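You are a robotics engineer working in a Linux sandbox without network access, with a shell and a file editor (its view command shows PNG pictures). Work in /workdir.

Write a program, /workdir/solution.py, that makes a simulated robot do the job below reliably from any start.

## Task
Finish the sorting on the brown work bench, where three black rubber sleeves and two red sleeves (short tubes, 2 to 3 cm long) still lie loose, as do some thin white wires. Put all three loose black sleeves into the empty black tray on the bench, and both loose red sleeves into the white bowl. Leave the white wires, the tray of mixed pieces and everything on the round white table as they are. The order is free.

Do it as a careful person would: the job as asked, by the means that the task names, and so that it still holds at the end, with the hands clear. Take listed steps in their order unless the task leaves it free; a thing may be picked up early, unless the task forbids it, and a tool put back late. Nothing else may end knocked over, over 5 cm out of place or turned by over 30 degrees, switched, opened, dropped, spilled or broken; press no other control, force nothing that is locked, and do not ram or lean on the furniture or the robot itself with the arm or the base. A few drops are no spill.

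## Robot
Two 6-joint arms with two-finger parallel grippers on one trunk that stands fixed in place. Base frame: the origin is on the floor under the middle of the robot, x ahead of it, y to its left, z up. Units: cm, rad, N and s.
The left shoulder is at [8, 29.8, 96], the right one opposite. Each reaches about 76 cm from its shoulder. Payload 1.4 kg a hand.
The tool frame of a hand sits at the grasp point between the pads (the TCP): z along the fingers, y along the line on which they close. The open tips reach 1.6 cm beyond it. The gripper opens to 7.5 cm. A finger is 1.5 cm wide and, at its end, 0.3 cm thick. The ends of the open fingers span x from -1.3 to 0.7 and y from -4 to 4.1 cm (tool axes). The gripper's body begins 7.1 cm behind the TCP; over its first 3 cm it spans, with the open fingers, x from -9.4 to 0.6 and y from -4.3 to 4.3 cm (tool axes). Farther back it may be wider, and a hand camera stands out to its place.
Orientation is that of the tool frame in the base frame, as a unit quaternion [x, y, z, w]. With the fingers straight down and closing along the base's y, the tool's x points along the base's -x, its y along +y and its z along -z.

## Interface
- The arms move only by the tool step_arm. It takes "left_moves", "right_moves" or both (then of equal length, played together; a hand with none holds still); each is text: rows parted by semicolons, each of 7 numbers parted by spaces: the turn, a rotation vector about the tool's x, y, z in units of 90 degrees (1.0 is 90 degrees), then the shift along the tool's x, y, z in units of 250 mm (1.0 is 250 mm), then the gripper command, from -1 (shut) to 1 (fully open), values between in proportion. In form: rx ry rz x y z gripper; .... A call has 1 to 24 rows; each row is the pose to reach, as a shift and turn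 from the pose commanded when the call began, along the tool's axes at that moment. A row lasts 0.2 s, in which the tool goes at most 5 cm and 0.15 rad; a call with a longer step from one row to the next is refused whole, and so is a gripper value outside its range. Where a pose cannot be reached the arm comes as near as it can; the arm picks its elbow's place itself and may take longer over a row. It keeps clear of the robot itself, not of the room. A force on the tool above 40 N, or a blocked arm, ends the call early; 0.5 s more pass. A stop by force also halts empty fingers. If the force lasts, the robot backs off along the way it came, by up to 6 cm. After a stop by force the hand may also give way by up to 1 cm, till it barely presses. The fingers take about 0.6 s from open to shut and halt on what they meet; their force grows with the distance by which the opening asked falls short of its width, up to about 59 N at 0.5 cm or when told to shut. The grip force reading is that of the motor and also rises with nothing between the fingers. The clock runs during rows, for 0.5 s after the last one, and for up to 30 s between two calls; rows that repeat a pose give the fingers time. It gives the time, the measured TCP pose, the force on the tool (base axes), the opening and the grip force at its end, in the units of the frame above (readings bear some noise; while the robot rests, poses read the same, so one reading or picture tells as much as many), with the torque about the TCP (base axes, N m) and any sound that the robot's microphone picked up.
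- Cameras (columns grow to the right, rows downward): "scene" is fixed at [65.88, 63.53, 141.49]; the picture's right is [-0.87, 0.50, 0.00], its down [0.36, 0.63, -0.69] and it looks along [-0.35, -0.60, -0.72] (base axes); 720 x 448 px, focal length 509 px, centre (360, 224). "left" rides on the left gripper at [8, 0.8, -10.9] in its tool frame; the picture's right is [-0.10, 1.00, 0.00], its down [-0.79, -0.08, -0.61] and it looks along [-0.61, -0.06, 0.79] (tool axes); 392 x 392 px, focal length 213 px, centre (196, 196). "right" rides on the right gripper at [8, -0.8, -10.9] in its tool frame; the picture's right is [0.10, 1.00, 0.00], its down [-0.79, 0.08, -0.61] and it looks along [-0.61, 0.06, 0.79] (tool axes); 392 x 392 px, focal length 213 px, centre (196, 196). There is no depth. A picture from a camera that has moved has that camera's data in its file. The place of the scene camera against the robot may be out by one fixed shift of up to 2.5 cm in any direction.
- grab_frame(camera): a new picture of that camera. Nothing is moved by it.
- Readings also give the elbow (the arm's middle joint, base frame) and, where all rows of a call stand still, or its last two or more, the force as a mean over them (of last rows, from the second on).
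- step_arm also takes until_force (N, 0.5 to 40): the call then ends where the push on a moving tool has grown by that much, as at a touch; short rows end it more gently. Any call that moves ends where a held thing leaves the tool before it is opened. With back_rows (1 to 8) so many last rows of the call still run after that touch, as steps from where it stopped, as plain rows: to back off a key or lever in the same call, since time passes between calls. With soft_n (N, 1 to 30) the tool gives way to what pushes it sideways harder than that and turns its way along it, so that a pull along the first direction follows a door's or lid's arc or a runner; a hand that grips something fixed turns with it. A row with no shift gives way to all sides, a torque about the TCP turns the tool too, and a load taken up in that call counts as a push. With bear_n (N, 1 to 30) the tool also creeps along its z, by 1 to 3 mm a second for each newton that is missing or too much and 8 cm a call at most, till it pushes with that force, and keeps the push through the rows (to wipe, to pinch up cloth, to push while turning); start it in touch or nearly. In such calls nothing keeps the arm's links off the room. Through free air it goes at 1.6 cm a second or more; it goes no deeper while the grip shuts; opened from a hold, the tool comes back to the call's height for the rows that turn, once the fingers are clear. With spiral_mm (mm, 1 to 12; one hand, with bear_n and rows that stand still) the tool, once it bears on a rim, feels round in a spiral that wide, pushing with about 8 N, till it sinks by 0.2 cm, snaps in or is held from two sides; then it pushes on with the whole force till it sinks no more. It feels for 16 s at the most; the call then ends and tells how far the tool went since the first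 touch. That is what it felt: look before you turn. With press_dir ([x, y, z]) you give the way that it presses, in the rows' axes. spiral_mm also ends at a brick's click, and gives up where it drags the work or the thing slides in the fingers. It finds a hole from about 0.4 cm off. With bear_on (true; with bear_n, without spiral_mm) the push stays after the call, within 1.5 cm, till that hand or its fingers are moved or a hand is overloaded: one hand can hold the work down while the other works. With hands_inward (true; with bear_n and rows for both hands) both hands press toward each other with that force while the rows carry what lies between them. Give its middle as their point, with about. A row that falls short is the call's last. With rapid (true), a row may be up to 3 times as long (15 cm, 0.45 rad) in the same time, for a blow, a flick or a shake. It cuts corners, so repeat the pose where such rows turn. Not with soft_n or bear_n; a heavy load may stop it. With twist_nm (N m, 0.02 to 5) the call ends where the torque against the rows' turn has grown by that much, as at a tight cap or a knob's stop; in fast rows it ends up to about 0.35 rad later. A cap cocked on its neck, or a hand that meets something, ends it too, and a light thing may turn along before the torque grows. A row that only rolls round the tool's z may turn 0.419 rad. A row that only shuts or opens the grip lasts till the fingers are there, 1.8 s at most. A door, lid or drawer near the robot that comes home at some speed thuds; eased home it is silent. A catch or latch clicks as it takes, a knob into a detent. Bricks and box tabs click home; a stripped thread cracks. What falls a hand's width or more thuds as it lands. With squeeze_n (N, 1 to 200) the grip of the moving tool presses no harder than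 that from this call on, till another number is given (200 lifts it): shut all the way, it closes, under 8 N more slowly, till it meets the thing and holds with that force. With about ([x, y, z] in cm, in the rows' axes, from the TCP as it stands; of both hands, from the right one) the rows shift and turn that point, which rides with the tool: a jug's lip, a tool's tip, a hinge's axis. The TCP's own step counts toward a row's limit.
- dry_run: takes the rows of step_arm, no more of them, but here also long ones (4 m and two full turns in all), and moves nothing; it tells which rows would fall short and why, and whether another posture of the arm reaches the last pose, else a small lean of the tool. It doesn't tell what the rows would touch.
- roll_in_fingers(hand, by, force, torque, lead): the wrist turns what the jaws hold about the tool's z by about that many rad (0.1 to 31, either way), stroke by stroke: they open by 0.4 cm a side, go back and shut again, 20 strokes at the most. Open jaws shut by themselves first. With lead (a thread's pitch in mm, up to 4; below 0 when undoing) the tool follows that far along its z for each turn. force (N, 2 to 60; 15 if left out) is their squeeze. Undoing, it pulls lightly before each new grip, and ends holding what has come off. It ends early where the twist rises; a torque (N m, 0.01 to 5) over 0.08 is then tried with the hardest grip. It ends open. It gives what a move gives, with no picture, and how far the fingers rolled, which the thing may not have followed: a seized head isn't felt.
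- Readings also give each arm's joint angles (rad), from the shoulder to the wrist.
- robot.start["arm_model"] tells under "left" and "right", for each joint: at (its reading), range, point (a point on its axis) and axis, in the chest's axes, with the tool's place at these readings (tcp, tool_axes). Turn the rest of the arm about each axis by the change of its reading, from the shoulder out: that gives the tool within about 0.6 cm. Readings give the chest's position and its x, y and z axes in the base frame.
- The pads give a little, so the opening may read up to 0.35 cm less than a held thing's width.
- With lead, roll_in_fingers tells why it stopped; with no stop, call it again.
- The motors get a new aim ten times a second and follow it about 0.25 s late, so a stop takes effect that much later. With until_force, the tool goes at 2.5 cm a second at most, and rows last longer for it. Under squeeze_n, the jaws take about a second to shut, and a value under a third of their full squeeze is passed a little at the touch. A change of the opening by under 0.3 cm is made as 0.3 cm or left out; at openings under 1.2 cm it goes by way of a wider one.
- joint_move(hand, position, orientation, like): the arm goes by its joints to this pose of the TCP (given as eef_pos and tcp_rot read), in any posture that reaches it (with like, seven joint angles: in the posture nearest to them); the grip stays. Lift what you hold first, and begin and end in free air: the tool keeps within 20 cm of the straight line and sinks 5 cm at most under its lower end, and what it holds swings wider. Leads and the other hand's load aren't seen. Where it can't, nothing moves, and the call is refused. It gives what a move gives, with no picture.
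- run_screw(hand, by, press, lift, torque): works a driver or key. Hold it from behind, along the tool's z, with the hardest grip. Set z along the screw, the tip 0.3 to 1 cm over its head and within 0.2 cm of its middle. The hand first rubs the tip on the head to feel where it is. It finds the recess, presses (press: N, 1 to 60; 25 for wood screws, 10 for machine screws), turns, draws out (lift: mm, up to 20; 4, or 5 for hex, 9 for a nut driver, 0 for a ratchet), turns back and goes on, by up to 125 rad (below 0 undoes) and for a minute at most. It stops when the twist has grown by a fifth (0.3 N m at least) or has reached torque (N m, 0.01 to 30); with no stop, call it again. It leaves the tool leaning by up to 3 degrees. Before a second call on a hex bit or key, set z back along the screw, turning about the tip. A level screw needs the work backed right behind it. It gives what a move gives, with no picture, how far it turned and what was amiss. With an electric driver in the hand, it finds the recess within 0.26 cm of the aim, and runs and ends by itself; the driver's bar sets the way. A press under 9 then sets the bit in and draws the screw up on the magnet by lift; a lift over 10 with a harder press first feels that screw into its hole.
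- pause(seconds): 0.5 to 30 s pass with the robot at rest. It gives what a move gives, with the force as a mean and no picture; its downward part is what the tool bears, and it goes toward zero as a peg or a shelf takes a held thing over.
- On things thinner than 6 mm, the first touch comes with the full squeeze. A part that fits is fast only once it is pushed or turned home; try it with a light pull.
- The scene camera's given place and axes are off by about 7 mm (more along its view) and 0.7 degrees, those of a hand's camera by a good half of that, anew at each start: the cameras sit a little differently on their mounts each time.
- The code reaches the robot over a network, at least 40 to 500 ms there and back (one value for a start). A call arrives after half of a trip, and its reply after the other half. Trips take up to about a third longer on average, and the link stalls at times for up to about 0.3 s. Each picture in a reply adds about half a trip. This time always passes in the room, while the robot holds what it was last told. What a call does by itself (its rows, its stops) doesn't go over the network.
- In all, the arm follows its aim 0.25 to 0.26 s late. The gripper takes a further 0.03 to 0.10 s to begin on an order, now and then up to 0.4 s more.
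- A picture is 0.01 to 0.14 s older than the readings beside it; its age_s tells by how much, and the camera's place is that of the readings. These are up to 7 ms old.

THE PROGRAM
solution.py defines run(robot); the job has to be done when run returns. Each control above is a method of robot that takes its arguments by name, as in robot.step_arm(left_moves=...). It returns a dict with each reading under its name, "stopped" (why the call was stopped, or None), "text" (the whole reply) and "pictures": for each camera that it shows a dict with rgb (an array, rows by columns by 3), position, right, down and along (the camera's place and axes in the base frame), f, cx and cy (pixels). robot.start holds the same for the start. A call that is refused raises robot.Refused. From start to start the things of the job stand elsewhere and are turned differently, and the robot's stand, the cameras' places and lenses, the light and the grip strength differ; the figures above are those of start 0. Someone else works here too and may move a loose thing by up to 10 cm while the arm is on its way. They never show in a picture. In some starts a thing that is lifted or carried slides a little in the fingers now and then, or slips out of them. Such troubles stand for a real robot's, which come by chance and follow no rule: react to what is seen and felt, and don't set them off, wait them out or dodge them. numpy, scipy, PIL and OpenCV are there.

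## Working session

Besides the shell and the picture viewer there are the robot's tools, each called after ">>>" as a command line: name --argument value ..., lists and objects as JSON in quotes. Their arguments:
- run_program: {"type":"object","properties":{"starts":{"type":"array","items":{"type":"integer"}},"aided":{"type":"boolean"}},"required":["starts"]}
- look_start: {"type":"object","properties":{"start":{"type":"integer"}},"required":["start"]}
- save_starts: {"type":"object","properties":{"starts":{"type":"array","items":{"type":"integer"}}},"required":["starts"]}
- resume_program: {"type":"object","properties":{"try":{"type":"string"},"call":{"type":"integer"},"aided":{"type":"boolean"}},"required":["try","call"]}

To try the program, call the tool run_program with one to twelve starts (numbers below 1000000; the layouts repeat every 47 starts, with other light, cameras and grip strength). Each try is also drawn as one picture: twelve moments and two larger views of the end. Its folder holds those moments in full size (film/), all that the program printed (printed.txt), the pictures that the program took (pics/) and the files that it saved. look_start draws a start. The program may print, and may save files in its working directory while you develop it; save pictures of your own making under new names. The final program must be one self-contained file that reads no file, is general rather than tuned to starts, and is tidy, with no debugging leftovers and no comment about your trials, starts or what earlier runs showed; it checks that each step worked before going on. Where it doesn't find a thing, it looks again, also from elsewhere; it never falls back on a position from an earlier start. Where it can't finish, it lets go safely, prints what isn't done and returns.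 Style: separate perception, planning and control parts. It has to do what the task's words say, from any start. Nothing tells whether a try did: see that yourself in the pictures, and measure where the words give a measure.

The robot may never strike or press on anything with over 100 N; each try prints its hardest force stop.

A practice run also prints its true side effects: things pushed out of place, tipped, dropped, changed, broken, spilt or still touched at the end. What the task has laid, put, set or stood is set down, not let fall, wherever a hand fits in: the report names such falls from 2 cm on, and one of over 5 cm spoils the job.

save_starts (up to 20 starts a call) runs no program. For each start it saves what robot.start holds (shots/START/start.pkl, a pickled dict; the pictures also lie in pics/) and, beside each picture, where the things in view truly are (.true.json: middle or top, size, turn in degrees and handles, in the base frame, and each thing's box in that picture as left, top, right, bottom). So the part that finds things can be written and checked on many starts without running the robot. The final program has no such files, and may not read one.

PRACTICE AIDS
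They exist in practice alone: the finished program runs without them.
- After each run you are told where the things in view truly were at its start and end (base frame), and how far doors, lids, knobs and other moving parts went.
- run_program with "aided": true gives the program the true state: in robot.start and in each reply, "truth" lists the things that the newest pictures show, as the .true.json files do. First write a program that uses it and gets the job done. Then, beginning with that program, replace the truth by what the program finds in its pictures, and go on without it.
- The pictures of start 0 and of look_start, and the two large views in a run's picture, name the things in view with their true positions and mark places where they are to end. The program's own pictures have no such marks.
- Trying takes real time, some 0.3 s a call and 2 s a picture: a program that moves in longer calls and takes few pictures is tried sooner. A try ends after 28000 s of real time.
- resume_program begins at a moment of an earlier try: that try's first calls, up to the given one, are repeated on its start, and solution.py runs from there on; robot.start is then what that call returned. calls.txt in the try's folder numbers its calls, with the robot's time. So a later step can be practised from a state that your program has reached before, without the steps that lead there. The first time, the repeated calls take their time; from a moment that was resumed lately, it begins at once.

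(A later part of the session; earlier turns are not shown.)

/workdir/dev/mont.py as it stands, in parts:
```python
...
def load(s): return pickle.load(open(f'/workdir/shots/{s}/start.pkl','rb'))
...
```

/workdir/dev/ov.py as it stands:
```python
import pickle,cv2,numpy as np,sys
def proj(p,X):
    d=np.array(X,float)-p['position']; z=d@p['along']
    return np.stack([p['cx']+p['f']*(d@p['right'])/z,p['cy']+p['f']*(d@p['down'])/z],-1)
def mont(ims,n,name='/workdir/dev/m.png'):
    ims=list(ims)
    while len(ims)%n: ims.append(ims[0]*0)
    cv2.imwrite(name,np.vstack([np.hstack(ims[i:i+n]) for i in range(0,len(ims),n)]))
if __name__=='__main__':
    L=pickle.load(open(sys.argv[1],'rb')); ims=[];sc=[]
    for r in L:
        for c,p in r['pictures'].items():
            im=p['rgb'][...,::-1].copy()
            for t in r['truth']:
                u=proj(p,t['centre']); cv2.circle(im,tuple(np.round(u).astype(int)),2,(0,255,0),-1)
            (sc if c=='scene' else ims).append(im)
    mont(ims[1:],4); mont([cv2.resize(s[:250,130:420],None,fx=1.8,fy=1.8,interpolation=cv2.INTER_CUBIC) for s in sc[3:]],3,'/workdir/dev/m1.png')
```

```bash
mkdir -p /workdir/src; cd /workdir; cat > src/a_geometry.py <<'E'
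"""Sort the loose sleeves on the bench: black ones into the empty tray, red ones into the bowl.

The readings of the arms are some degrees off, so the program first calibrates both arms and
all cameras on the small things that lie on the bench. It then looks again before every grasp
and every release, and feels for the surface instead of trusting a height.

Lengths are in cm and angles in rad. A posture is the six angles of an arm.
"""
import itertools
from dataclasses import dataclass, field

import cv2
import numpy as np
from scipy.ndimage import distance_transform_edt, map_coordinates
from scipy.spatial.transform import Rotation

# ---------------------------------------------------------------------------------------------
# The job and the sizes of its things
# ---------------------------------------------------------------------------------------------

BENCH_Z = 72.0
SIDES = {"left": 1, "right": -1}
JOB = {"black": ("tray", 3), "red": ("bowl", 2)}
LENGTH = {"black": 2.9, "red": 2.3, "wire": 5.8}
RADIUS = {"black": 0.57, "red": 0.37, "wire": 0.14}
FINGERTIP = np.array([-0.15, 0.0, 1.6])
UP = np.array([0.0, 0.0, 1.0])


# ---------------------------------------------------------------------------------------------
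# Geometry
# ---------------------------------------------------------------------------------------------

def turn(axis, angle):
    """Rotation matrices about base axis 0, 1 or 2, for an array of angles."""
    angle = np.asarray(angle, float)
    i, j = (axis + 1) % 3, (axis + 2) % 3
    matrix = np.zeros(angle.shape + (3, 3))
    matrix[..., axis, axis] = 1
    matrix[..., i, i] = matrix[..., j, j] = np.cos(angle)
    matrix[..., j, i] = np.sin(angle)
    matrix[..., i, j] = -np.sin(angle)
    return matrix


def small_turn(angles):
    return turn(0, angles[..., 0]) @ turn(1, angles[..., 1]) @ turn(2, angles[..., 2])


def hand_axes(bearing, tilt, swing, roll):
    """Tool axes: fingers down, tilted outward along the bearing, swung to the left, rolled."""
    down = np.diag([-1.0, 1.0, -1.0])
    return turn(2, bearing) @ turn(1, -tilt) @ turn(0, swing) @ down @ turn(2, roll)


def rotate(axes, vector):
    return (axes @ np.asarray(vector, float)[..., None])[..., 0]


def norm(vectors):
    return np.linalg.norm(vectors, axis=-1)


def heading(angle):
    return np.stack([np.cos(angle), np.sin(angle)], -1)


def at_height(xy, z):
    xy = np.asarray(xy, float)
    return np.concatenate([xy, np.broadcast_to(z, xy.shape[:-1])[..., None]], -1)


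class Kinematics:
    """Closed-form kinematics of one arm, for arrays of postures or poses.

    A posture is: bearing, rise of the upper arm, elbow, wrist pitch, swing and roll.
    """

    JOINTS = [0, 1, 3, 4, 5, 6]

    def __init__(self, model, chest):
        points = np.array(model["point"])[self.JOINTS] + chest
        axes = np.array(model["axis"])[self.JOINTS]
        tcp = np.array(model["tcp"]) + chest
        tool = Rotation.from_matrix(np.array(model["tool_axes"]).T).as_matrix()
        wrist = points[4] + axes[4] * ((points[5] - points[4]) @ axes[4])
        self.base = points[0] * [1, 1, 0]
        self.wrist_in_tool = tool.T @ (wrist - tcp)
        chain = np.array([*points[1:4], wrist]) - self.base
        chain = chain @ np.cross(axes[1], UP) + 1j * chain[:, 2]
        self.shoulder, self.links = chain[0], np.abs(np.diff(chain))
        sense = np.sign([axes[0, 2], -1, -1, -1, axes[4] @ np.cross(tool[:, 2], axes[1]),
                         axes[5] @ tool[:, 2]])
        travel = (np.array(model["range"]).T - model["at"])[:, self.JOINTS] * sense
        self.low, self.high = self.inverse(tcp, tool) + np.sort(travel, axis=0)

    def joints(self, posture):
        """Places of the shoulder, the elbow, the forearm's end and the wrist."""
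        links = self.links * np.exp(1j * np.cumsum(posture[..., 1:4], -1))
        chain = self.shoulder + np.cumsum(np.insert(links, 0, 0, axis=-1), -1)
        outward = heading(posture[..., 0])[..., None, :]
        return self.base + at_height(chain.real[..., None] * outward, chain.imag)

    def forward(self, posture):
        tilt = posture[..., 1:4].sum(-1) + np.pi / 2
        axes = hand_axes(posture[..., 0], tilt, posture[..., 4], posture[..., 5])
        return self.joints(posture)[..., 3, :] - axes @ self.wrist_in_tool, axes

    def inverse(self, position, axes):
        """The posture for a tool pose; the elbow is straight where the pose is too far."""
        wrist = position + axes @ self.wrist_in_tool - self.base
        bearing = np.arctan2(wrist[..., 1], wrist[..., 0])
        local = turn(2, -bearing) @ axes
        tilt = np.arctan2(local[..., 0, 2], -local[..., 2, 2])
        swing = np.arcsin(np.clip(local[..., 1, 2], -1, 1))
        roll = np.arctan2(local[..., 1, 0], local[..., 1, 1])
        pitch = tilt - np.pi / 2
        upper, fore, last = self.links
        span = norm(wrist[..., :2]) + 1j * wrist[..., 2] - last * np.exp(1j * pitch) - self.shoulder
        cosine = (np.abs(span) ** 2 - upper ** 2 - fore ** 2) / (2 * upper * fore)
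        bend = np.arccos(np.clip(cosine, -1, 1))
        rise = np.angle(span) + np.arctan2(fore * np.sin(bend), upper + fore * np.cos(bend))
        return np.stack([bearing, rise, -bend, pitch - rise + bend, swing, roll], -1)

    def leeway(self, posture):
        """How far a posture is from the nearest joint limit or from a stretched elbow."""
        limits = np.minimum(posture - self.low, self.high - posture).min(-1)
        return np.minimum(limits, -posture[..., 2] - 0.2)

    def bearing(self, xy):
        offset = np.asarray(xy)[..., :2] - self.base[:2]
        return np.arctan2(offset[..., 1], offset[..., 0])


E
cat > src/d_control.py <<'E'
# ---------------------------------------------------------------------------------------------
# Control
# ---------------------------------------------------------------------------------------------

class Blocked(Exception):
    """A move did not get where it was meant to."""


class Arm:
    """Moves one arm. Its postures are those that the motors read."""

    ROW_SHIFT, ROW_TURN, ROWS_PER_CALL = 3.5, 0.13, 22

    def __init__(self, robot, side):
        self.robot, self.side, self.reading = robot, side, robot.start
        self.kinematics = Kinematics(robot.start["arm_model"][side],
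                                     np.array(robot.start["chest position"]))
        self.command = self.posture
        self.grip = self.opening

    @property
    def position(self):
        return np.array(self.reading[self.side + "_eef_pos"])

    @property
    def posture(self):
        axes = Rotation.from_quat(self.reading[self.side + "_tcp_rot"]).as_matrix()
        return self.kinematics.inverse(self.position, axes)

    @property
    def opening(self):
        return self.reading[self.side + "_opening"]

    def _send(self, postures, **options):
        origin, frame = self.kinematics.forward(self.command)
        positions, axes = self.kinematics.forward(np.array(postures))
        rows = np.column_stack([Rotation.from_matrix(frame.T @ axes).as_rotvec() / (np.pi / 2),
                                (positions - origin) @ frame / 25,
                                np.full(len(postures), np.clip(self.grip / 3.75 - 1, -1, 1))])
        text = "; ".join(" ".join(f"{value:.5f}" for value in row) for row in rows)
        self.reading = self.robot.step_arm(**{self.side + "_moves": text}, **options)
        self.command = postures[-1]
        if self.reading["stopped"] or norm(self.position - positions[-1]) > 4:
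            self.command = self.posture
            raise Blocked(self.reading["stopped"] or "the arm fell short")

    def follow(self, waypoints, pace=1.0):
        """Go through the postures, easing in and out."""
        path = np.array([self.command, *waypoints])
        path = np.concatenate([np.linspace(a, b, 40) for a, b in zip(path, path[1:])])
        positions, axes = self.kinematics.forward(path)
        turns = Rotation.from_matrix(axes[:-1].swapaxes(1, 2) @ axes[1:]).magnitude()
        steps = np.maximum(norm(np.diff(positions, axis=0)) / self.ROW_SHIFT, turns / self.ROW_TURN)
        progress = np.concatenate([[0], np.cumsum(steps / pace + 1e-9)])
        for count in itertools.count(1):
            speeds = np.minimum(np.minimum(np.arange(count) + 1, count - np.arange(count)) / 3, 1)
            if speeds.sum() >= progress[-1]:
                break
        marks = np.cumsum(speeds) / speeds.sum() * progress[-1]
        rows = np.column_stack([np.interp(marks, progress, angles) for angles in path.T])
        for first in range(0, count, self.ROWS_PER_CALL):
            self._send(rows[first:first + self.ROWS_PER_CALL])

    def settle(self):
        """Wait until the hand has come to rest."""
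        for _ in range(6):
            before = self.position
            self._send([self.command] * 2)
            if norm(self.position - before) < 0.06:
                return


E
cat > dev/hook.py <<'E'

# ---- dev harness
import sys as _sys, pickle as _pickle, traceback as _tb, time as _time
_run=run
class _Rec:
    def __init__(s,robot):
        s._r=robot; s.start=robot.start; s.Refused=robot.Refused; s.log=[('start',{},robot.start)]
    def __getattr__(s,n):
        def f(**k):
            try: r=getattr(s._r,n)(**k)
            except s.Refused as e:
                s.log.append((n,k,str(e))); print('REFUSED',n,e); raise
            s.log.append((n,k,r)); return r
        return f
def run(robot):
    np.set_printoptions(precision=2,suppress=True,linewidth=200)
    rec=_Rec(robot); old=_sys.stdout; _sys.stdout=open('out.txt','w'); globals()['REC']=rec
    try: _run(rec)
    except Exception: _tb.print_exc(file=_sys.stdout); _tb.print_exc(file=old)
    finally:
        _sys.stdout.close(); _sys.stdout=old
        _pickle.dump(rec.log,open('log.pkl','wb'))
E
cat > dev/collect.py <<'E'
SURVEY = [(38, 8, 95, 0, 0, -35), (50, 10, 92, 12, 0, -95), (58, 18, 94, 32, 0, 0), (52, 28, 93, 15, -10, 70),
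          (44, 22, 89, -5, 10, 100), (37, 28, 95, 0, 0, 10)]
def run(robot):
    arms={s:Arm(robot,s) for s in SIDES}
    def post(side,x,y,z,t,s,r):
        k=arms[side].kinematics; m=SIDES[side]; p=np.array([x,y*m,z],float)
        q=k.inverse(p,hand_axes(k.bearing(p),*np.radians([t,s*m,r*m]))); print(side,p,k.leeway(q)); return q
    for side,a in arms.items():
        a.grip=2.8; a.follow([post(side,22,36,97,0,0,0)])
    robot.grab_frame(camera='scene')
    for side,a in arms.items():
        for v in SURVEY:
            a.follow([post(side,*v)]); a.settle(); print(a.position,a.reading['clock']); robot.grab_frame(camera=side)
        a.follow([post(side,22,36,97,0,0,0)])
    robot.grab_frame(camera='scene')
E
cat src/a_geometry.py src/d_control.py dev/collect.py dev/hook.py > solution.py
cat > dev/t2.py <<'E'
import pickle,sys; sys.path.insert(0,'.')
from solution import *
np.set_printoptions(precision=3,suppress=True,linewidth=200)
S=pickle.load(open('shots/3/start.pkl','rb'))
class R: start=S
for side,m in SIDES.items():
    a=Arm(R,side); k=a.kinematics; print(k.low,k.high,a.posture,k.forward(a.posture)[0],a.position)
    q=np.random.uniform([-1,.5,-2,-1,-1,-2],[1,1.5,-.5,1,1,2],(100,6)); print(abs(k.inverse(*k.forward(q))-q).max())
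    for x,y,z,t,s,r in SURVEY+[(22,36,97,0,0,0)]:
        p=np.array([x,y*m,z],float); A=hand_axes(k.bearing(p),*np.radians([t,s*m,r*m])); q=k.inverse(p,A); print(p,k.leeway(q).round(2),q,A@[-.61,0,.79])
E
python3 dev/t2.py; df -h /workdir | tail -1
```

```text
[-3.02  -0.489 -2.814 -1.776 -1.536 -2.06 ] [2.583 3.106 0.206 1.296 1.536 2.059] [-0.855  1.103 -1.001 -1.666 -0.004 -0.851] [27.26  0.4  98.11] [27.26  0.4  98.11]
3.552713678800501e-15
[38.  8. 95.] 0.14 [-0.543  0.951 -0.891 -1.631  0.    -0.552] [ 0.61   0.005 -0.79 ]
[50. 10. 92.] 0.48 [-0.328  0.919 -0.982 -1.3   -0.02  -1.562] [ 0.353  0.507 -0.784]
[58. 18. 94.] 0.64 [-0.226  0.864 -0.839 -1.037  0.    -0.   ] [ 0.912 -0.21  -0.347]
[52. 28. 93.] 0.53 [-0.07   1.014 -1.069 -1.25  -0.167  1.195] [ 0.347 -0.717 -0.601]
[44. 22. 89.] 0.33 [-0.386  0.991 -1.235 -1.443  0.156  1.564] [-0.272 -0.407 -0.87 ]
[37. 28. 95.] 0.29 [-0.085  1.252 -1.334 -1.489  0.     0.153] [ 0.593 -0.144 -0.79 ]
[22. 36. 97.] 0.24 [ 0.36   1.789 -1.819 -1.541  0.    -0.   ] [ 0.571  0.215 -0.79 ]
[-2.583 -0.489 -2.814 -1.776 -1.536 -2.06 ] [3.019 3.107 0.206 1.296 1.536 2.059] [ 0.002  1.545 -1.56  -1.545  0.004 -0.006] [ 29.75 -29.94  97.93] [ 29.75 -29.94  97.93]
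2.1094237467877974e-15
[38. -8. 95.] 0.14 [ 0.543  0.95  -0.889 -1.632  0.     0.551] [ 0.61  -0.005 -0.79 ]
[ 50. -10.  92.] 0.48 [ 0.329  0.919 -0.981 -1.3    0.02   1.562] [ 0.354 -0.507 -0.784]
[ 58. -18.  94.] 0.64 [ 0.227  0.863 -0.838 -1.038  0.    -0.   ] [ 0.912  0.211 -0.347]
[ 52. -28.  93.] 0.53 [ 0.071  1.014 -1.068 -1.25   0.167 -1.195] [ 0.346  0.718 -0.601]
[ 44. -22.  89.] 0.33 [ 0.388  0.99  -1.235 -1.444 -0.156 -1.564] [-0.272  0.407 -0.87 ]
[ 37. -28.  95.] 0.29 [ 0.087  1.252 -1.333 -1.49   0.    -0.153] [ 0.593  0.145 -0.79 ]
[ 22. -36.  97.] 0.24 [-0.358  1.79  -1.819 -1.541  0.    -0.   ] [ 0.571 -0.214 -0.79 ]
/dev/vda        252G  1.8G   80G   3% /
```

>>> run_program --starts '[0,1,2,3,4,5,6,7,8,9]' --aided true

```text
start 0: the program ran to its end; ended at 65 s after 44 calls; force stops 0; side effects: none; picture: runs/009_start0/film.png
truly, at the start (base frame, cm): black sleeve middle [36.2, 12.7, 72.6], turned 50.0 degrees; spare tray middle [53.5, 3.3, 74.7], turned -10.0 degrees; black sleeve middle [36.4, -0.9, 72.6], turned -117.0 degrees; black sleeve middle [44.8, -15.2, 72.6], turned 177.0 degrees; red sleeve middle [37.4, 33.0, 72.4], turned 14.0 degrees; cereal bowl middle [58.3, 23.8, 75.4], turned 177.0 degrees; red sleeve middle [49.1, 38.7, 72.4], turned -154.0 degrees; white wire middle [39.0, 16.7, 72.1], turned 0.0 degrees; white wire middle [43.0, -18.8, 72.1], turned -30.0 degrees; white wire middle [53.0, -16.8, 72.1], turned -90.0 degrees
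truly, at the end (base frame, cm): black sleeve middle [36.2, 12.7, 72.6], turned 50.0 degrees; spare tray middle [53.5, 3.3, 74.7], turned -10.0 degrees; black sleeve middle [36.4, -0.9, 72.6], turned -117.0 degrees; black sleeve middle [44.8, -15.2, 72.6], turned 177.0 degrees; red sleeve middle [37.4, 33.0, 72.4], turned 14.0 degrees; cereal bowl middle [58.3, 23.8, 75.4], turned 177.0 degrees; red sleeve middle [49.1, 38.7, 72.4], turned -154.0 degrees; white wire middle [39.0, 16.7, 72.1], turned 0.0 degrees; white wire middle [43.0, -18.8, 72.1], turned -30.0 degrees; white wire middle [53.0, -16.8, 72.1], turned -90.0 degrees

start 1: the program ran to its end; ended at 59 s after 43 calls; force stops 0; side effects: none; picture: runs/009_start1/film.png
truly, at the start (base frame, cm): black sleeve middle [35.5, 10.0, 72.6], turned -55.0 degrees; spare tray middle [59.5, -0.1, 74.7], turned 3.0 degrees; black sleeve middle [42.7, -11.0, 72.6], turned 37.0 degrees; black sleeve middle [36.6, -20.3, 72.6], turned -123.0 degrees; red sleeve middle [53.0, 29.8, 72.4], turned -176.0 degrees; cereal bowl middle [67.5, 24.1, 75.4], turned -22.0 degrees; red sleeve middle [41.2, 36.1, 72.4], turned -45.0 degrees; white wire middle [39.0, 18.3, 72.1], turned 0.0 degrees; white wire middle [43.0, -17.2, 72.1], turned -30.0 degrees; white wire middle [53.0, -15.2, 72.1], turned -90.0 degrees
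truly, at the end (base frame, cm): black sleeve middle [35.5, 10.0, 72.6], turned -55.0 degrees; spare tray middle [59.5, -0.1, 74.7], turned 3.0 degrees; black sleeve middle [42.7, -11.0, 72.6], turned 37.0 degrees; black sleeve middle [36.6, -20.3, 72.6], turned -123.0 degrees; red sleeve middle [53.0, 29.8, 72.4], turned -176.0 degrees; cereal bowl middle [67.5, 24.1, 75.4], turned -22.0 degrees; red sleeve middle [41.2, 36.1, 72.4], turned -45.0 degrees; white wire middle [39.0, 18.3, 72.1], turned 0.0 degrees; white wire middle [43.0, -17.2, 72.1], turned -30.0 degrees; white wire middle [53.0, -15.2, 72.1], turned -90.0 degrees

start 2: the program ran to its end; ended at 68 s after 44 calls; force stops 0; side effects: none; picture: runs/009_start2/film.png
truly, at the start (base frame, cm): black sleeve middle [43.8, -18.0, 72.6], turned 23.0 degrees; spare tray middle [64.4, -18.9, 74.7], turned 115.0 degrees; black sleeve middle [35.9, -19.9, 72.6], turned 135.0 degrees; black sleeve middle [40.5, -38.4, 72.6], turned -62.0 degrees; red sleeve middle [43.1, 20.1, 72.4], turned 10.0 degrees; cereal bowl middle [63.1, 8.8, 75.4], turned 129.0 degrees; red sleeve middle [49.7, 10.3, 72.4], turned 159.0 degrees; white wire middle [42.2, 0.5, 72.1], turned 0.0 degrees; white wire middle [46.2, -35.0, 72.1], turned -30.0 degrees; white wire middle [56.2, -33.0, 72.1], turned -90.0 degrees
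truly, at the end (base frame, cm): black sleeve middle [43.8, -18.0, 72.6], turned 23.0 degrees; spare tray middle [64.4, -18.9, 74.7], turned 115.0 degrees; black sleeve middle [35.9, -19.9, 72.6], turned 135.0 degrees; black sleeve middle [40.5, -38.4, 72.6], turned -62.0 degrees; red sleeve middle [43.1, 20.1, 72.4], turned 10.0 degrees; cereal bowl middle [63.1, 8.8, 75.4], turned 129.0 degrees; red sleeve middle [49.7, 10.3, 72.4], turned 159.0 degrees; white wire middle [46.2, -35.0, 72.1], turned -30.0 degrees; white wire middle [56.2, -33.0, 72.1], turned -90.0 degrees

start 3: the program ran to its end; ended at 78 s after 43 calls; force stops 0; side effects: none; picture: runs/009_start3/film.png
truly, at the start (base frame, cm): black sleeve middle [43.5, -21.4, 72.6], turned -36.0 degrees; spare tray middle [64.3, -34.1, 74.7], turned -11.0 degrees; black sleeve middle [39.2, -30.5, 72.6], turned -80.0 degrees; black sleeve middle [44.2, -26.1, 72.6], turned -156.0 degrees; red sleeve middle [43.3, 10.7, 72.4], turned 128.0 degrees; cereal bowl middle [55.7, -9.5, 75.4], turned 171.0 degrees; red sleeve middle [44.7, -2.3, 72.4], turned 93.0 degrees; white wire middle [39.0, -11.2, 72.1], turned 0.0 degrees; white wire middle [43.0, -46.7, 72.1], turned -30.0 degrees
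truly, at the end (base frame, cm): black sleeve middle [43.5, -21.4, 72.6], turned -36.0 degrees; spare tray middle [64.3, -34.1, 74.7], turned -11.0 degrees; black sleeve middle [39.2, -30.5, 72.6], turned -80.0 degrees; black sleeve middle [44.2, -26.1, 72.6], turned -156.0 degrees; red sleeve middle [43.3, 10.7, 72.4], turned 128.0 degrees; cereal bowl middle [55.7, -9.5, 75.4], turned 171.0 degrees; red sleeve middle [44.7, -2.3, 72.4], turned 93.0 degrees; white wire middle [39.0, -11.2, 72.1], turned 0.0 degrees

start 4: the program ran to its end; ended at 67 s after 44 calls; force stops 0; side effects: none; picture: runs/009_start4/film.png
truly, at the start (base frame, cm): black sleeve middle [42.5, -4.0, 72.6], turned -88.0 degrees; spare tray middle [69.3, -14.1, 74.7], turned 66.0 degrees; black sleeve middle [54.4, -7.3, 72.6], turned -6.0 degrees; black sleeve middle [37.9, -2.6, 72.6], turned 102.0 degrees; red sleeve middle [45.5, 25.9, 72.4], turned 66.0 degrees; cereal bowl middle [54.1, 10.6, 75.4], turned -1.0 degrees; red sleeve middle [39.7, 17.9, 72.4], turned 120.0 degrees; white wire middle [40.5, 10.5, 72.1], turned 0.0 degrees; white wire middle [44.5, -25.0, 72.1], turned -30.0 degrees
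truly, at the end (base frame, cm): black sleeve middle [42.5, -4.0, 72.6], turned -88.0 degrees; spare tray middle [69.3, -14.1, 74.7], turned 66.0 degrees; black sleeve middle [54.4, -7.3, 72.6], turned -6.0 degrees; black sleeve middle [37.9, -2.6, 72.6], turned 102.0 degrees; red sleeve middle [45.5, 25.9, 72.4], turned 66.0 degrees; cereal bowl middle [54.1, 10.6, 75.4], turned -1.0 degrees; red sleeve middle [39.7, 17.9, 72.4], turned 120.0 degrees; white wire middle [44.5, -25.0, 72.1], turned -30.0 degrees; white wire middle [40.5, 10.5, 72.1], turned 0.0 degrees; white wire middle [54.5, -23.0, 72.1], turned -90.0 degrees

start 5: the program ran to its end; ended at 62 s after 42 calls; force stops 0; side effects: none; picture: runs/009_start5/film.png
truly, at the start (base frame, cm): black sleeve middle [39.2, -14.3, 72.6], turned -33.0 degrees; spare tray middle [62.8, -29.7, 74.7], turned 89.0 degrees; black sleeve middle [32.7, -28.3, 72.6], turned 102.0 degrees; black sleeve middle [35.4, -38.2, 72.6], turned -135.0 degrees; red sleeve middle [33.5, 11.0, 72.4], turned 76.0 degrees; cereal bowl middle [61.3, -6.1, 75.4], turned -115.0 degrees; red sleeve middle [38.7, 4.3, 72.4], turned 143.0 degrees; white wire middle [39.0, -8.3, 72.1], turned 0.0 degrees; white wire middle [43.0, -43.8, 72.1], turned -30.0 degrees
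truly, at the end (base frame, cm): black sleeve middle [39.2, -14.3, 72.6], turned -33.0 degrees; spare tray middle [62.8, -29.7, 74.7], turned 89.0 degrees; black sleeve middle [32.7, -28.3, 72.6], turned 102.0 degrees; black sleeve middle [35.4, -38.2, 72.6], turned -135.0 degrees; red sleeve middle [33.5, 11.0, 72.4], turned 76.0 degrees; cereal bowl middle [61.3, -6.1, 75.4], turned -115.0 degrees; red sleeve middle [38.7, 4.3, 72.4], turned 143.0 degrees; white wire middle [43.0, -43.8, 72.1], turned -30.0 degrees; white wire middle [39.0, -8.3, 72.1], turned 0.0 degrees

start 6: the program ran to its end; ended at 60 s after 42 calls; force stops 0; side effects: none; picture: runs/009_start6/film.png
truly, at the start (base frame, cm): black sleeve middle [35.2, -4.3, 72.6], turned -1.0 degrees; spare tray middle [63.0, -0.5, 74.7], turned 103.0 degrees; black sleeve middle [41.8, 2.4, 72.6], turned 143.0 degrees; black sleeve middle [36.9, -12.7, 72.6], turned 177.0 degrees; red sleeve middle [39.8, 38.8, 72.4], turned -16.0 degrees; cereal bowl middle [59.8, 22.0, 75.4], turned -154.0 degrees; red sleeve middle [40.4, 19.5, 72.4], turned -76.0 degrees; white wire middle [39.0, 16.7, 72.1], turned 0.0 degrees; white wire middle [43.0, -18.8, 72.1], turned -30.0 degrees; white wire middle [53.0, -16.8, 72.1], turned -90.0 degrees
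truly, at the end (base frame, cm): black sleeve middle [35.2, -4.3, 72.6], turned -1.0 degrees; spare tray middle [63.0, -0.5, 74.7], turned 103.0 degrees; black sleeve middle [41.8, 2.4, 72.6], turned 143.0 degrees; black sleeve middle [36.9, -12.7, 72.6], turned 177.0 degrees; red sleeve middle [39.8, 38.8, 72.4], turned -16.0 degrees; cereal bowl middle [59.8, 22.0, 75.4], turned -154.0 degrees; red sleeve middle [40.4, 19.5, 72.4], turned -76.0 degrees; white wire middle [39.0, 16.7, 72.1], turned 0.0 degrees; white wire middle [43.0, -18.8, 72.1], turned -30.0 degrees; white wire middle [53.0, -16.8, 72.1], turned -90.0 degrees

start 7: the program ran to its end; ended at 59 s after 42 calls; force stops 0; side effects: none; picture: runs/009_start7/film.png
truly, at the start (base frame, cm): black sleeve middle [43.2, 17.6, 72.6], turned 124.0 degrees; spare tray middle [71.1, -8.4, 74.7], turned -35.0 degrees; black sleeve middle [49.2, -4.8, 72.6], turned -118.0 degrees; black sleeve middle [50.0, -18.4, 72.6], turned -88.0 degrees; red sleeve middle [46.5, 28.7, 72.4], turned -89.0 degrees; cereal bowl middle [60.2, 20.3, 75.4], turned 126.0 degrees; red sleeve middle [60.1, 38.1, 72.4], turned -100.0 degrees; white wire middle [44.0, 13.2, 72.1], turned 0.0 degrees; white wire middle [48.0, -22.3, 72.1], turned -30.0 degrees; white wire middle [58.0, -20.3, 72.1], turned -90.0 degrees
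truly, at the end (base frame, cm): black sleeve middle [43.2, 17.6, 72.6], turned 124.0 degrees; spare tray middle [71.1, -8.4, 74.7], turned -35.0 degrees; black sleeve middle [49.2, -4.8, 72.6], turned -118.0 degrees; black sleeve middle [50.0, -18.4, 72.6], turned -88.0 degrees; red sleeve middle [46.5, 28.7, 72.4], turned -89.0 degrees; cereal bowl middle [60.2, 20.3, 75.4], turned 126.0 degrees; red sleeve middle [60.1, 38.1, 72.4], turned -100.0 degrees; white wire middle [48.0, -22.3, 72.1], turned -30.0 degrees; white wire middle [44.0, 13.2, 72.1], turned 0.0 degrees

start 8: the program ran to its end; ended at 61 s after 43 calls; force stops 0; side effects: none; picture: runs/009_start8/film.png
truly, at the start (base frame, cm): black sleeve middle [33.4, 5.1, 72.6], turned -173.0 degrees; spare tray middle [65.7, -9.8, 74.7], turned -109.0 degrees; black sleeve middle [50.4, -2.2, 72.6], turned 164.0 degrees; black sleeve middle [35.3, -21.6, 72.6], turned -102.0 degrees; red sleeve middle [53.7, 27.6, 72.4], turned -20.0 degrees; cereal bowl middle [64.8, 11.6, 75.4], turned -109.0 degrees; red sleeve middle [50.8, 22.1, 72.4], turned -38.0 degrees; white wire middle [39.4, 15.5, 72.1], turned 0.0 degrees; white wire middle [43.4, -20.0, 72.1], turned -30.0 degrees
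truly, at the end (base frame, cm): black sleeve middle [33.4, 5.1, 72.6], turned -173.0 degrees; spare tray middle [65.7, -9.8, 74.7], turned -109.0 degrees; black sleeve middle [50.4, -2.2, 72.6], turned 164.0 degrees; black sleeve middle [35.3, -21.6, 72.6], turned -102.0 degrees; red sleeve middle [53.7, 27.6, 72.4], turned -20.0 degrees; cereal bowl middle [64.8, 11.6, 75.4], turned -109.0 degrees; red sleeve middle [50.8, 22.1, 72.4], turned -38.0 degrees; white wire middle [39.4, 15.5, 72.1], turned 0.0 degrees; white wire middle [43.4, -20.0, 72.1], turned -30.0 degrees; kitchen scale middle [40.0, -72.0, 80.9], turned -90.0 degrees; white wire middle [53.4, -18.0, 72.1], turned -90.0 degrees

start 9: the program ran to its end; ended at 75 s after 42 calls; force stops 0; side effects: none; picture: runs/009_start9/film.png
truly, at the start (base frame, cm): black sleeve middle [45.9, -7.7, 72.6], turned 1.0 degrees; spare tray middle [66.9, -27.4, 74.7], turned -144.0 degrees; black sleeve middle [49.2, -18.7, 72.6], turned -9.0 degrees; black sleeve middle [40.8, -29.4, 72.6], turned -141.0 degrees; red sleeve middle [51.2, 11.7, 72.4], turned 116.0 degrees; cereal bowl middle [62.3, 1.6, 75.4], turned -87.0 degrees; red sleeve middle [49.5, 4.9, 72.4], turned 130.0 degrees; white wire middle [39.0, -7.7, 72.1], turned 0.0 degrees; white wire middle [43.0, -43.2, 72.1], turned -30.0 degrees
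truly, at the end (base frame, cm): black sleeve middle [45.9, -7.7, 72.6], turned 1.0 degrees; spare tray middle [66.9, -27.4, 74.7], turned -144.0 degrees; black sleeve middle [49.2, -18.7, 72.6], turned -9.0 degrees; black sleeve middle [40.8, -29.4, 72.6], turned -141.0 degrees; red sleeve middle [51.2, 11.7, 72.4], turned 116.0 degrees; cereal bowl middle [62.3, 1.6, 75.4], turned -87.0 degrees; red sleeve middle [49.5, 4.9, 72.4], turned 130.0 degrees; white wire middle [43.0, -43.2, 72.1], turned -30.0 degrees; white wire middle [53.0, -41.2, 72.1], turned -90.0 degrees; white wire middle [39.0, -7.7, 72.1], turned 0.0 degrees
```

>>> run_program --starts '[10,11,12,13,16,17,18,19]' --aided true

```text
start 10: the program ran to its end; ended at 58 s after 42 calls; force stops 0; side effects: none; picture: runs/010_start10/film.png
truly, at the start (base frame, cm): black sleeve middle [44.8, -3.4, 72.6], turned 21.0 degrees; spare tray middle [71.8, -7.4, 74.7], turned 119.0 degrees; black sleeve middle [53.7, -4.5, 72.6], turned -70.0 degrees; black sleeve middle [40.7, -7.8, 72.6], turned 139.0 degrees; red sleeve middle [45.1, 6.2, 72.4], turned 121.0 degrees; cereal bowl middle [73.0, 13.5, 75.4], turned 86.0 degrees; white wire middle [48.3, 10.5, 72.1], turned 0.0 degrees; white wire middle [52.3, -25.0, 72.1], turned -30.0 degrees; white wire middle [62.3, -23.0, 72.1], turned -90.0 degrees
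truly, at the end (base frame, cm): black sleeve middle [44.8, -3.4, 72.6], turned 21.0 degrees; spare tray middle [71.8, -7.4, 74.7], turned 119.0 degrees; black sleeve middle [53.7, -4.5, 72.6], turned -70.0 degrees; black sleeve middle [40.7, -7.8, 72.6], turned 139.0 degrees; red sleeve middle [45.1, 6.2, 72.4], turned 121.0 degrees; cereal bowl middle [73.0, 13.5, 75.4], turned 86.0 degrees; white wire middle [52.3, -25.0, 72.1], turned -30.0 degrees; white wire middle [48.3, 10.5, 72.1], turned 0.0 degrees

start 11: the program ran to its end; ended at 70 s after 44 calls; force stops 0; side effects: none; picture: runs/010_start11/film.png
truly, at the start (base frame, cm): black sleeve middle [55.0, -6.9, 72.6], turned -160.0 degrees; spare tray middle [68.5, -7.1, 74.7], turned -166.0 degrees; black sleeve middle [44.4, -1.1, 72.6], turned -13.0 degrees; black sleeve middle [55.7, -21.1, 72.6], turned 167.0 degrees; red sleeve middle [60.2, 8.0, 72.4], turned 94.0 degrees; cereal bowl middle [62.0, 26.2, 75.4], turned -74.0 degrees; red sleeve middle [44.7, 26.0, 72.4], turned -84.0 degrees; white wire middle [49.0, 10.3, 72.1], turned 0.0 degrees; white wire middle [53.0, -25.2, 72.1], turned -30.0 degrees; white wire middle [63.0, -23.2, 72.1], turned -90.0 degrees
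truly, at the end (base frame, cm): black sleeve middle [55.0, -6.9, 72.6], turned -160.0 degrees; spare tray middle [68.5, -7.1, 74.7], turned -166.0 degrees; black sleeve middle [44.4, -1.1, 72.6], turned -13.0 degrees; black sleeve middle [55.7, -21.1, 72.6], turned 167.0 degrees; red sleeve middle [60.2, 8.0, 72.4], turned 94.0 degrees; cereal bowl middle [62.0, 26.2, 75.4], turned -74.0 degrees; red sleeve middle [44.7, 26.0, 72.4], turned -84.0 degrees; white wire middle [53.0, -25.2, 72.1], turned -30.0 degrees; white wire middle [49.0, 10.3, 72.1], turned 0.0 degrees

start 12: the program ran to its end; ended at 73 s after 44 calls; force stops 0; side effects: none; picture: runs/010_start12/film.png
truly, at the start (base frame, cm): black sleeve middle [39.3, 14.1, 72.6], turned -165.0 degrees; spare tray middle [71.2, -2.1, 74.7], turned 70.0 degrees; black sleeve middle [46.1, -1.6, 72.6], turned 73.0 degrees; black sleeve middle [42.7, -17.6, 72.6], turned -69.0 degrees; red sleeve middle [49.7, 29.2, 72.4], turned 140.0 degrees; cereal bowl middle [62.3, 18.8, 75.4], turned -7.0 degrees; red sleeve middle [57.9, 29.3, 72.4], turned -174.0 degrees; white wire middle [44.0, 17.4, 72.1], turned 0.0 degrees; white wire middle [48.0, -18.1, 72.1], turned -30.0 degrees; white wire middle [58.0, -16.1, 72.1], turned -90.0 degrees
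truly, at the end (base frame, cm): black sleeve middle [39.3, 14.1, 72.6], turned -165.0 degrees; spare tray middle [71.2, -2.1, 74.7], turned 70.0 degrees; black sleeve middle [46.1, -1.6, 72.6], turned 73.0 degrees; black sleeve middle [42.7, -17.6, 72.6], turned -69.0 degrees; red sleeve middle [49.7, 29.2, 72.4], turned 140.0 degrees; cereal bowl middle [62.3, 18.8, 75.4], turned -7.0 degrees; red sleeve middle [57.9, 29.3, 72.4], turned -174.0 degrees; white wire middle [44.0, 17.4, 72.1], turned 0.0 degrees; white wire middle [48.0, -18.1, 72.1], turned -30.0 degrees

start 13: the program ran to its end; ended at 68 s after 43 calls; force stops 0; side effects: none; picture: runs/010_start13/film.png
truly, at the start (base frame, cm): black sleeve middle [50.4, -2.2, 72.6], turned -148.0 degrees; spare tray middle [80.3, -15.8, 74.7], turned 173.0 degrees; black sleeve middle [59.4, -22.9, 72.6], turned 34.0 degrees; black sleeve middle [41.6, -19.8, 72.6], turned -156.0 degrees; red sleeve middle [48.0, 18.5, 72.4], turned -51.0 degrees; cereal bowl middle [70.9, 4.8, 75.4], turned -61.0 degrees; red sleeve middle [49.5, 23.6, 72.4], turned -178.0 degrees; white wire middle [54.1, 5.5, 72.1], turned 0.0 degrees; white wire middle [58.1, -30.0, 72.1], turned -30.0 degrees
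truly, at the end (base frame, cm): black sleeve middle [50.4, -2.2, 72.6], turned -148.0 degrees; spare tray middle [80.3, -15.8, 74.7], turned 173.0 degrees; black sleeve middle [59.4, -22.9, 72.6], turned 34.0 degrees; black sleeve middle [41.6, -19.8, 72.6], turned -156.0 degrees; red sleeve middle [48.0, 18.5, 72.4], turned -51.0 degrees; cereal bowl middle [70.9, 4.8, 75.4], turned -61.0 degrees; red sleeve middle [49.5, 23.6, 72.4], turned -178.0 degrees; white wire middle [58.1, -30.0, 72.1], turned -30.0 degrees

start 16: the program ran to its end; ended at 62 s after 43 calls; force stops 0; side effects: none; picture: runs/010_start16/film.png
truly, at the start (base frame, cm): black sleeve middle [44.8, 0.2, 72.6], turned 69.0 degrees; spare tray middle [72.1, -16.6, 74.7], turned -1.0 degrees; black sleeve middle [46.1, -8.4, 72.6], turned -47.0 degrees; black sleeve middle [59.0, -21.0, 72.6], turned -169.0 degrees; red sleeve middle [38.0, 14.2, 72.4], turned 159.0 degrees; cereal bowl middle [62.5, 7.5, 75.4], turned 10.0 degrees; red sleeve middle [58.7, 26.8, 72.4], turned 28.0 degrees; white wire middle [44.0, 6.4, 72.1], turned 0.0 degrees
truly, at the end (base frame, cm): black sleeve middle [44.8, 0.2, 72.6], turned 69.0 degrees; spare tray middle [72.1, -16.6, 74.7], turned -1.0 degrees; black sleeve middle [46.1, -8.4, 72.6], turned -47.0 degrees; black sleeve middle [59.0, -21.0, 72.6], turned -169.0 degrees; red sleeve middle [38.0, 14.2, 72.4], turned 159.0 degrees; cereal bowl middle [62.5, 7.5, 75.4], turned 10.0 degrees; red sleeve middle [58.7, 26.8, 72.4], turned 28.0 degrees; white wire middle [44.0, 6.4, 72.1], turned 0.0 degrees

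start 17: the program ran to its end; ended at 77 s after 42 calls; force stops 0; side effects: none; picture: runs/010_start17/film.png
truly, at the start (base frame, cm): black sleeve middle [30.8, 1.7, 72.6], turned -180.0 degrees; spare tray middle [68.8, -6.9, 74.7], turned 2.0 degrees; black sleeve middle [42.9, -8.9, 72.6], turned 163.0 degrees; black sleeve middle [37.0, -27.8, 72.6], turned 49.0 degrees; red sleeve middle [40.5, 25.7, 72.4], turned -174.0 degrees; cereal bowl middle [49.9, 13.2, 75.4], turned -83.0 degrees; red sleeve middle [50.5, 26.6, 72.4], turned -34.0 degrees; white wire middle [42.3, -25.0, 72.1], turned -30.0 degrees; white wire middle [38.3, 10.5, 72.1], turned 0.0 degrees; white wire middle [62.2, 21.8, 72.1], turned -17.0 degrees; white wire middle [61.9, 23.5, 72.1], turned -6.0 degrees
truly, at the end (base frame, cm): black sleeve middle [30.8, 1.7, 72.6], turned -180.0 degrees; spare tray middle [68.8, -6.9, 74.7], turned 2.0 degrees; black sleeve middle [42.9, -8.9, 72.6], turned 163.0 degrees; black sleeve middle [37.0, -27.8, 72.6], turned 49.0 degrees; red sleeve middle [40.5, 25.7, 72.4], turned -174.0 degrees; cereal bowl middle [49.9, 13.2, 75.4], turned -83.0 degrees; red sleeve middle [50.5, 26.6, 72.4], turned -34.0 degrees; white wire middle [42.3, -25.0, 72.1], turned -30.0 degrees; white wire middle [38.3, 10.5, 72.1], turned 0.0 degrees; white wire middle [52.3, -23.0, 72.1], turned -90.0 degrees; mix tray middle [51.0, 60.0, 74.7], turned -86.0 degrees

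start 18: the program ran to its end; ended at 61 s after 43 calls; force stops 0; side effects: none; picture: runs/010_start18/film.png
truly, at the start (base frame, cm): black sleeve middle [54.9, 16.8, 72.6], turned 13.0 degrees; spare tray middle [73.8, -3.5, 74.7], turned 4.0 degrees; black sleeve middle [38.8, -12.5, 72.6], turned 83.0 degrees; black sleeve middle [52.9, -17.1, 72.6], turned -20.0 degrees; red sleeve middle [56.5, 22.3, 72.4], turned 68.0 degrees; cereal bowl middle [69.4, 18.4, 75.4], turned 57.0 degrees; red sleeve middle [47.7, 40.4, 72.4], turned -13.0 degrees; white wire middle [44.0, 14.2, 72.1], turned 0.0 degrees; white wire middle [48.0, -21.3, 72.1], turned -30.0 degrees; white wire middle [58.0, -19.3, 72.1], turned -90.0 degrees
truly, at the end (base frame, cm): black sleeve middle [54.9, 16.8, 72.6], turned 13.0 degrees; spare tray middle [73.8, -3.5, 74.7], turned 4.0 degrees; black sleeve middle [38.8, -12.5, 72.6], turned 83.0 degrees; black sleeve middle [52.9, -17.1, 72.6], turned -20.0 degrees; red sleeve middle [56.5, 22.3, 72.4], turned 68.0 degrees; cereal bowl middle [69.4, 18.4, 75.4], turned 57.0 degrees; red sleeve middle [47.7, 40.4, 72.4], turned -13.0 degrees; white wire middle [48.0, -21.3, 72.1], turned -30.0 degrees; white wire middle [44.0, 14.2, 72.1], turned 0.0 degrees

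start 19: the program ran to its end; ended at 62 s after 43 calls; force stops 0; side effects: none; picture: runs/010_start19/film.png
truly, at the start (base frame, cm): black sleeve middle [56.0, -5.8, 72.6], turned -74.0 degrees; spare tray middle [72.2, -20.7, 74.7], turned -178.0 degrees; black sleeve middle [50.2, -16.6, 72.6], turned 139.0 degrees; black sleeve middle [45.6, -24.6, 72.6], turned -108.0 degrees; red sleeve middle [42.2, -1.5, 72.4], turned -37.0 degrees; cereal bowl middle [70.8, 3.4, 75.4], turned 138.0 degrees; red sleeve middle [42.7, 9.1, 72.4], turned 7.0 degrees; white wire middle [49.8, 0.5, 72.1], turned 0.0 degrees; white wire middle [53.8, -35.0, 72.1], turned -30.0 degrees
truly, at the end (base frame, cm): black sleeve middle [56.0, -5.8, 72.6], turned -74.0 degrees; spare tray middle [72.2, -20.7, 74.7], turned -178.0 degrees; black sleeve middle [50.2, -16.6, 72.6], turned 139.0 degrees; black sleeve middle [45.6, -24.6, 72.6], turned -108.0 degrees; red sleeve middle [42.2, -1.5, 72.4], turned -37.0 degrees; cereal bowl middle [70.8, 3.4, 75.4], turned 138.0 degrees; red sleeve middle [42.7, 9.1, 72.4], turned 7.0 degrees; white wire middle [53.8, -35.0, 72.1], turned -30.0 degrees
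```

```bash
cd /workdir; cat > dev/show.py <<'E'
import sys; sys.path.insert(0,'dev')
from ov import *
L=pickle.load(open(f'runs/{sys.argv[1]}/log.pkl','rb')); ims=[]
sel=[int(a) for a in sys.argv[3:]]
for i,(n,k,r) in enumerate(L):
    if n=='grab_frame' and (i in sel or not sel and k['camera']!='scene'):
        im=cv2.resize(r['pictures'][k['camera']]['rgb'][...,::-1],(392,392)); cv2.putText(im,str(i),(5,385),0,.7,(0,255,255),2); ims.append(im)
mont(ims,int(sys.argv[2]))
E
python3 dev/show.py 009_start3 4; cat runs/009_start3/out.txt | head -12
```

```text
left [22. 36. 97.] 0.23514948963849847
right [ 22. -36.  97.] 0.23502972723074422
left [38.  8. 95.] 0.14481091572030413
[37.98  8.11 95.15] 11.0
left [50. 10. 92.] 0.4762707070618124
[49.93  9.94 92.5 ] 16.3
left [58. 18. 94.] 0.6394182803704345
[57.74 17.89 94.27] 21.9
left [52. 28. 93.] 0.526372914195244
[52.16 27.87 92.54] 26.9
left [44. 22. 89.] 0.3328163662496495
[44.15 21.94 89.32] 31.6
```

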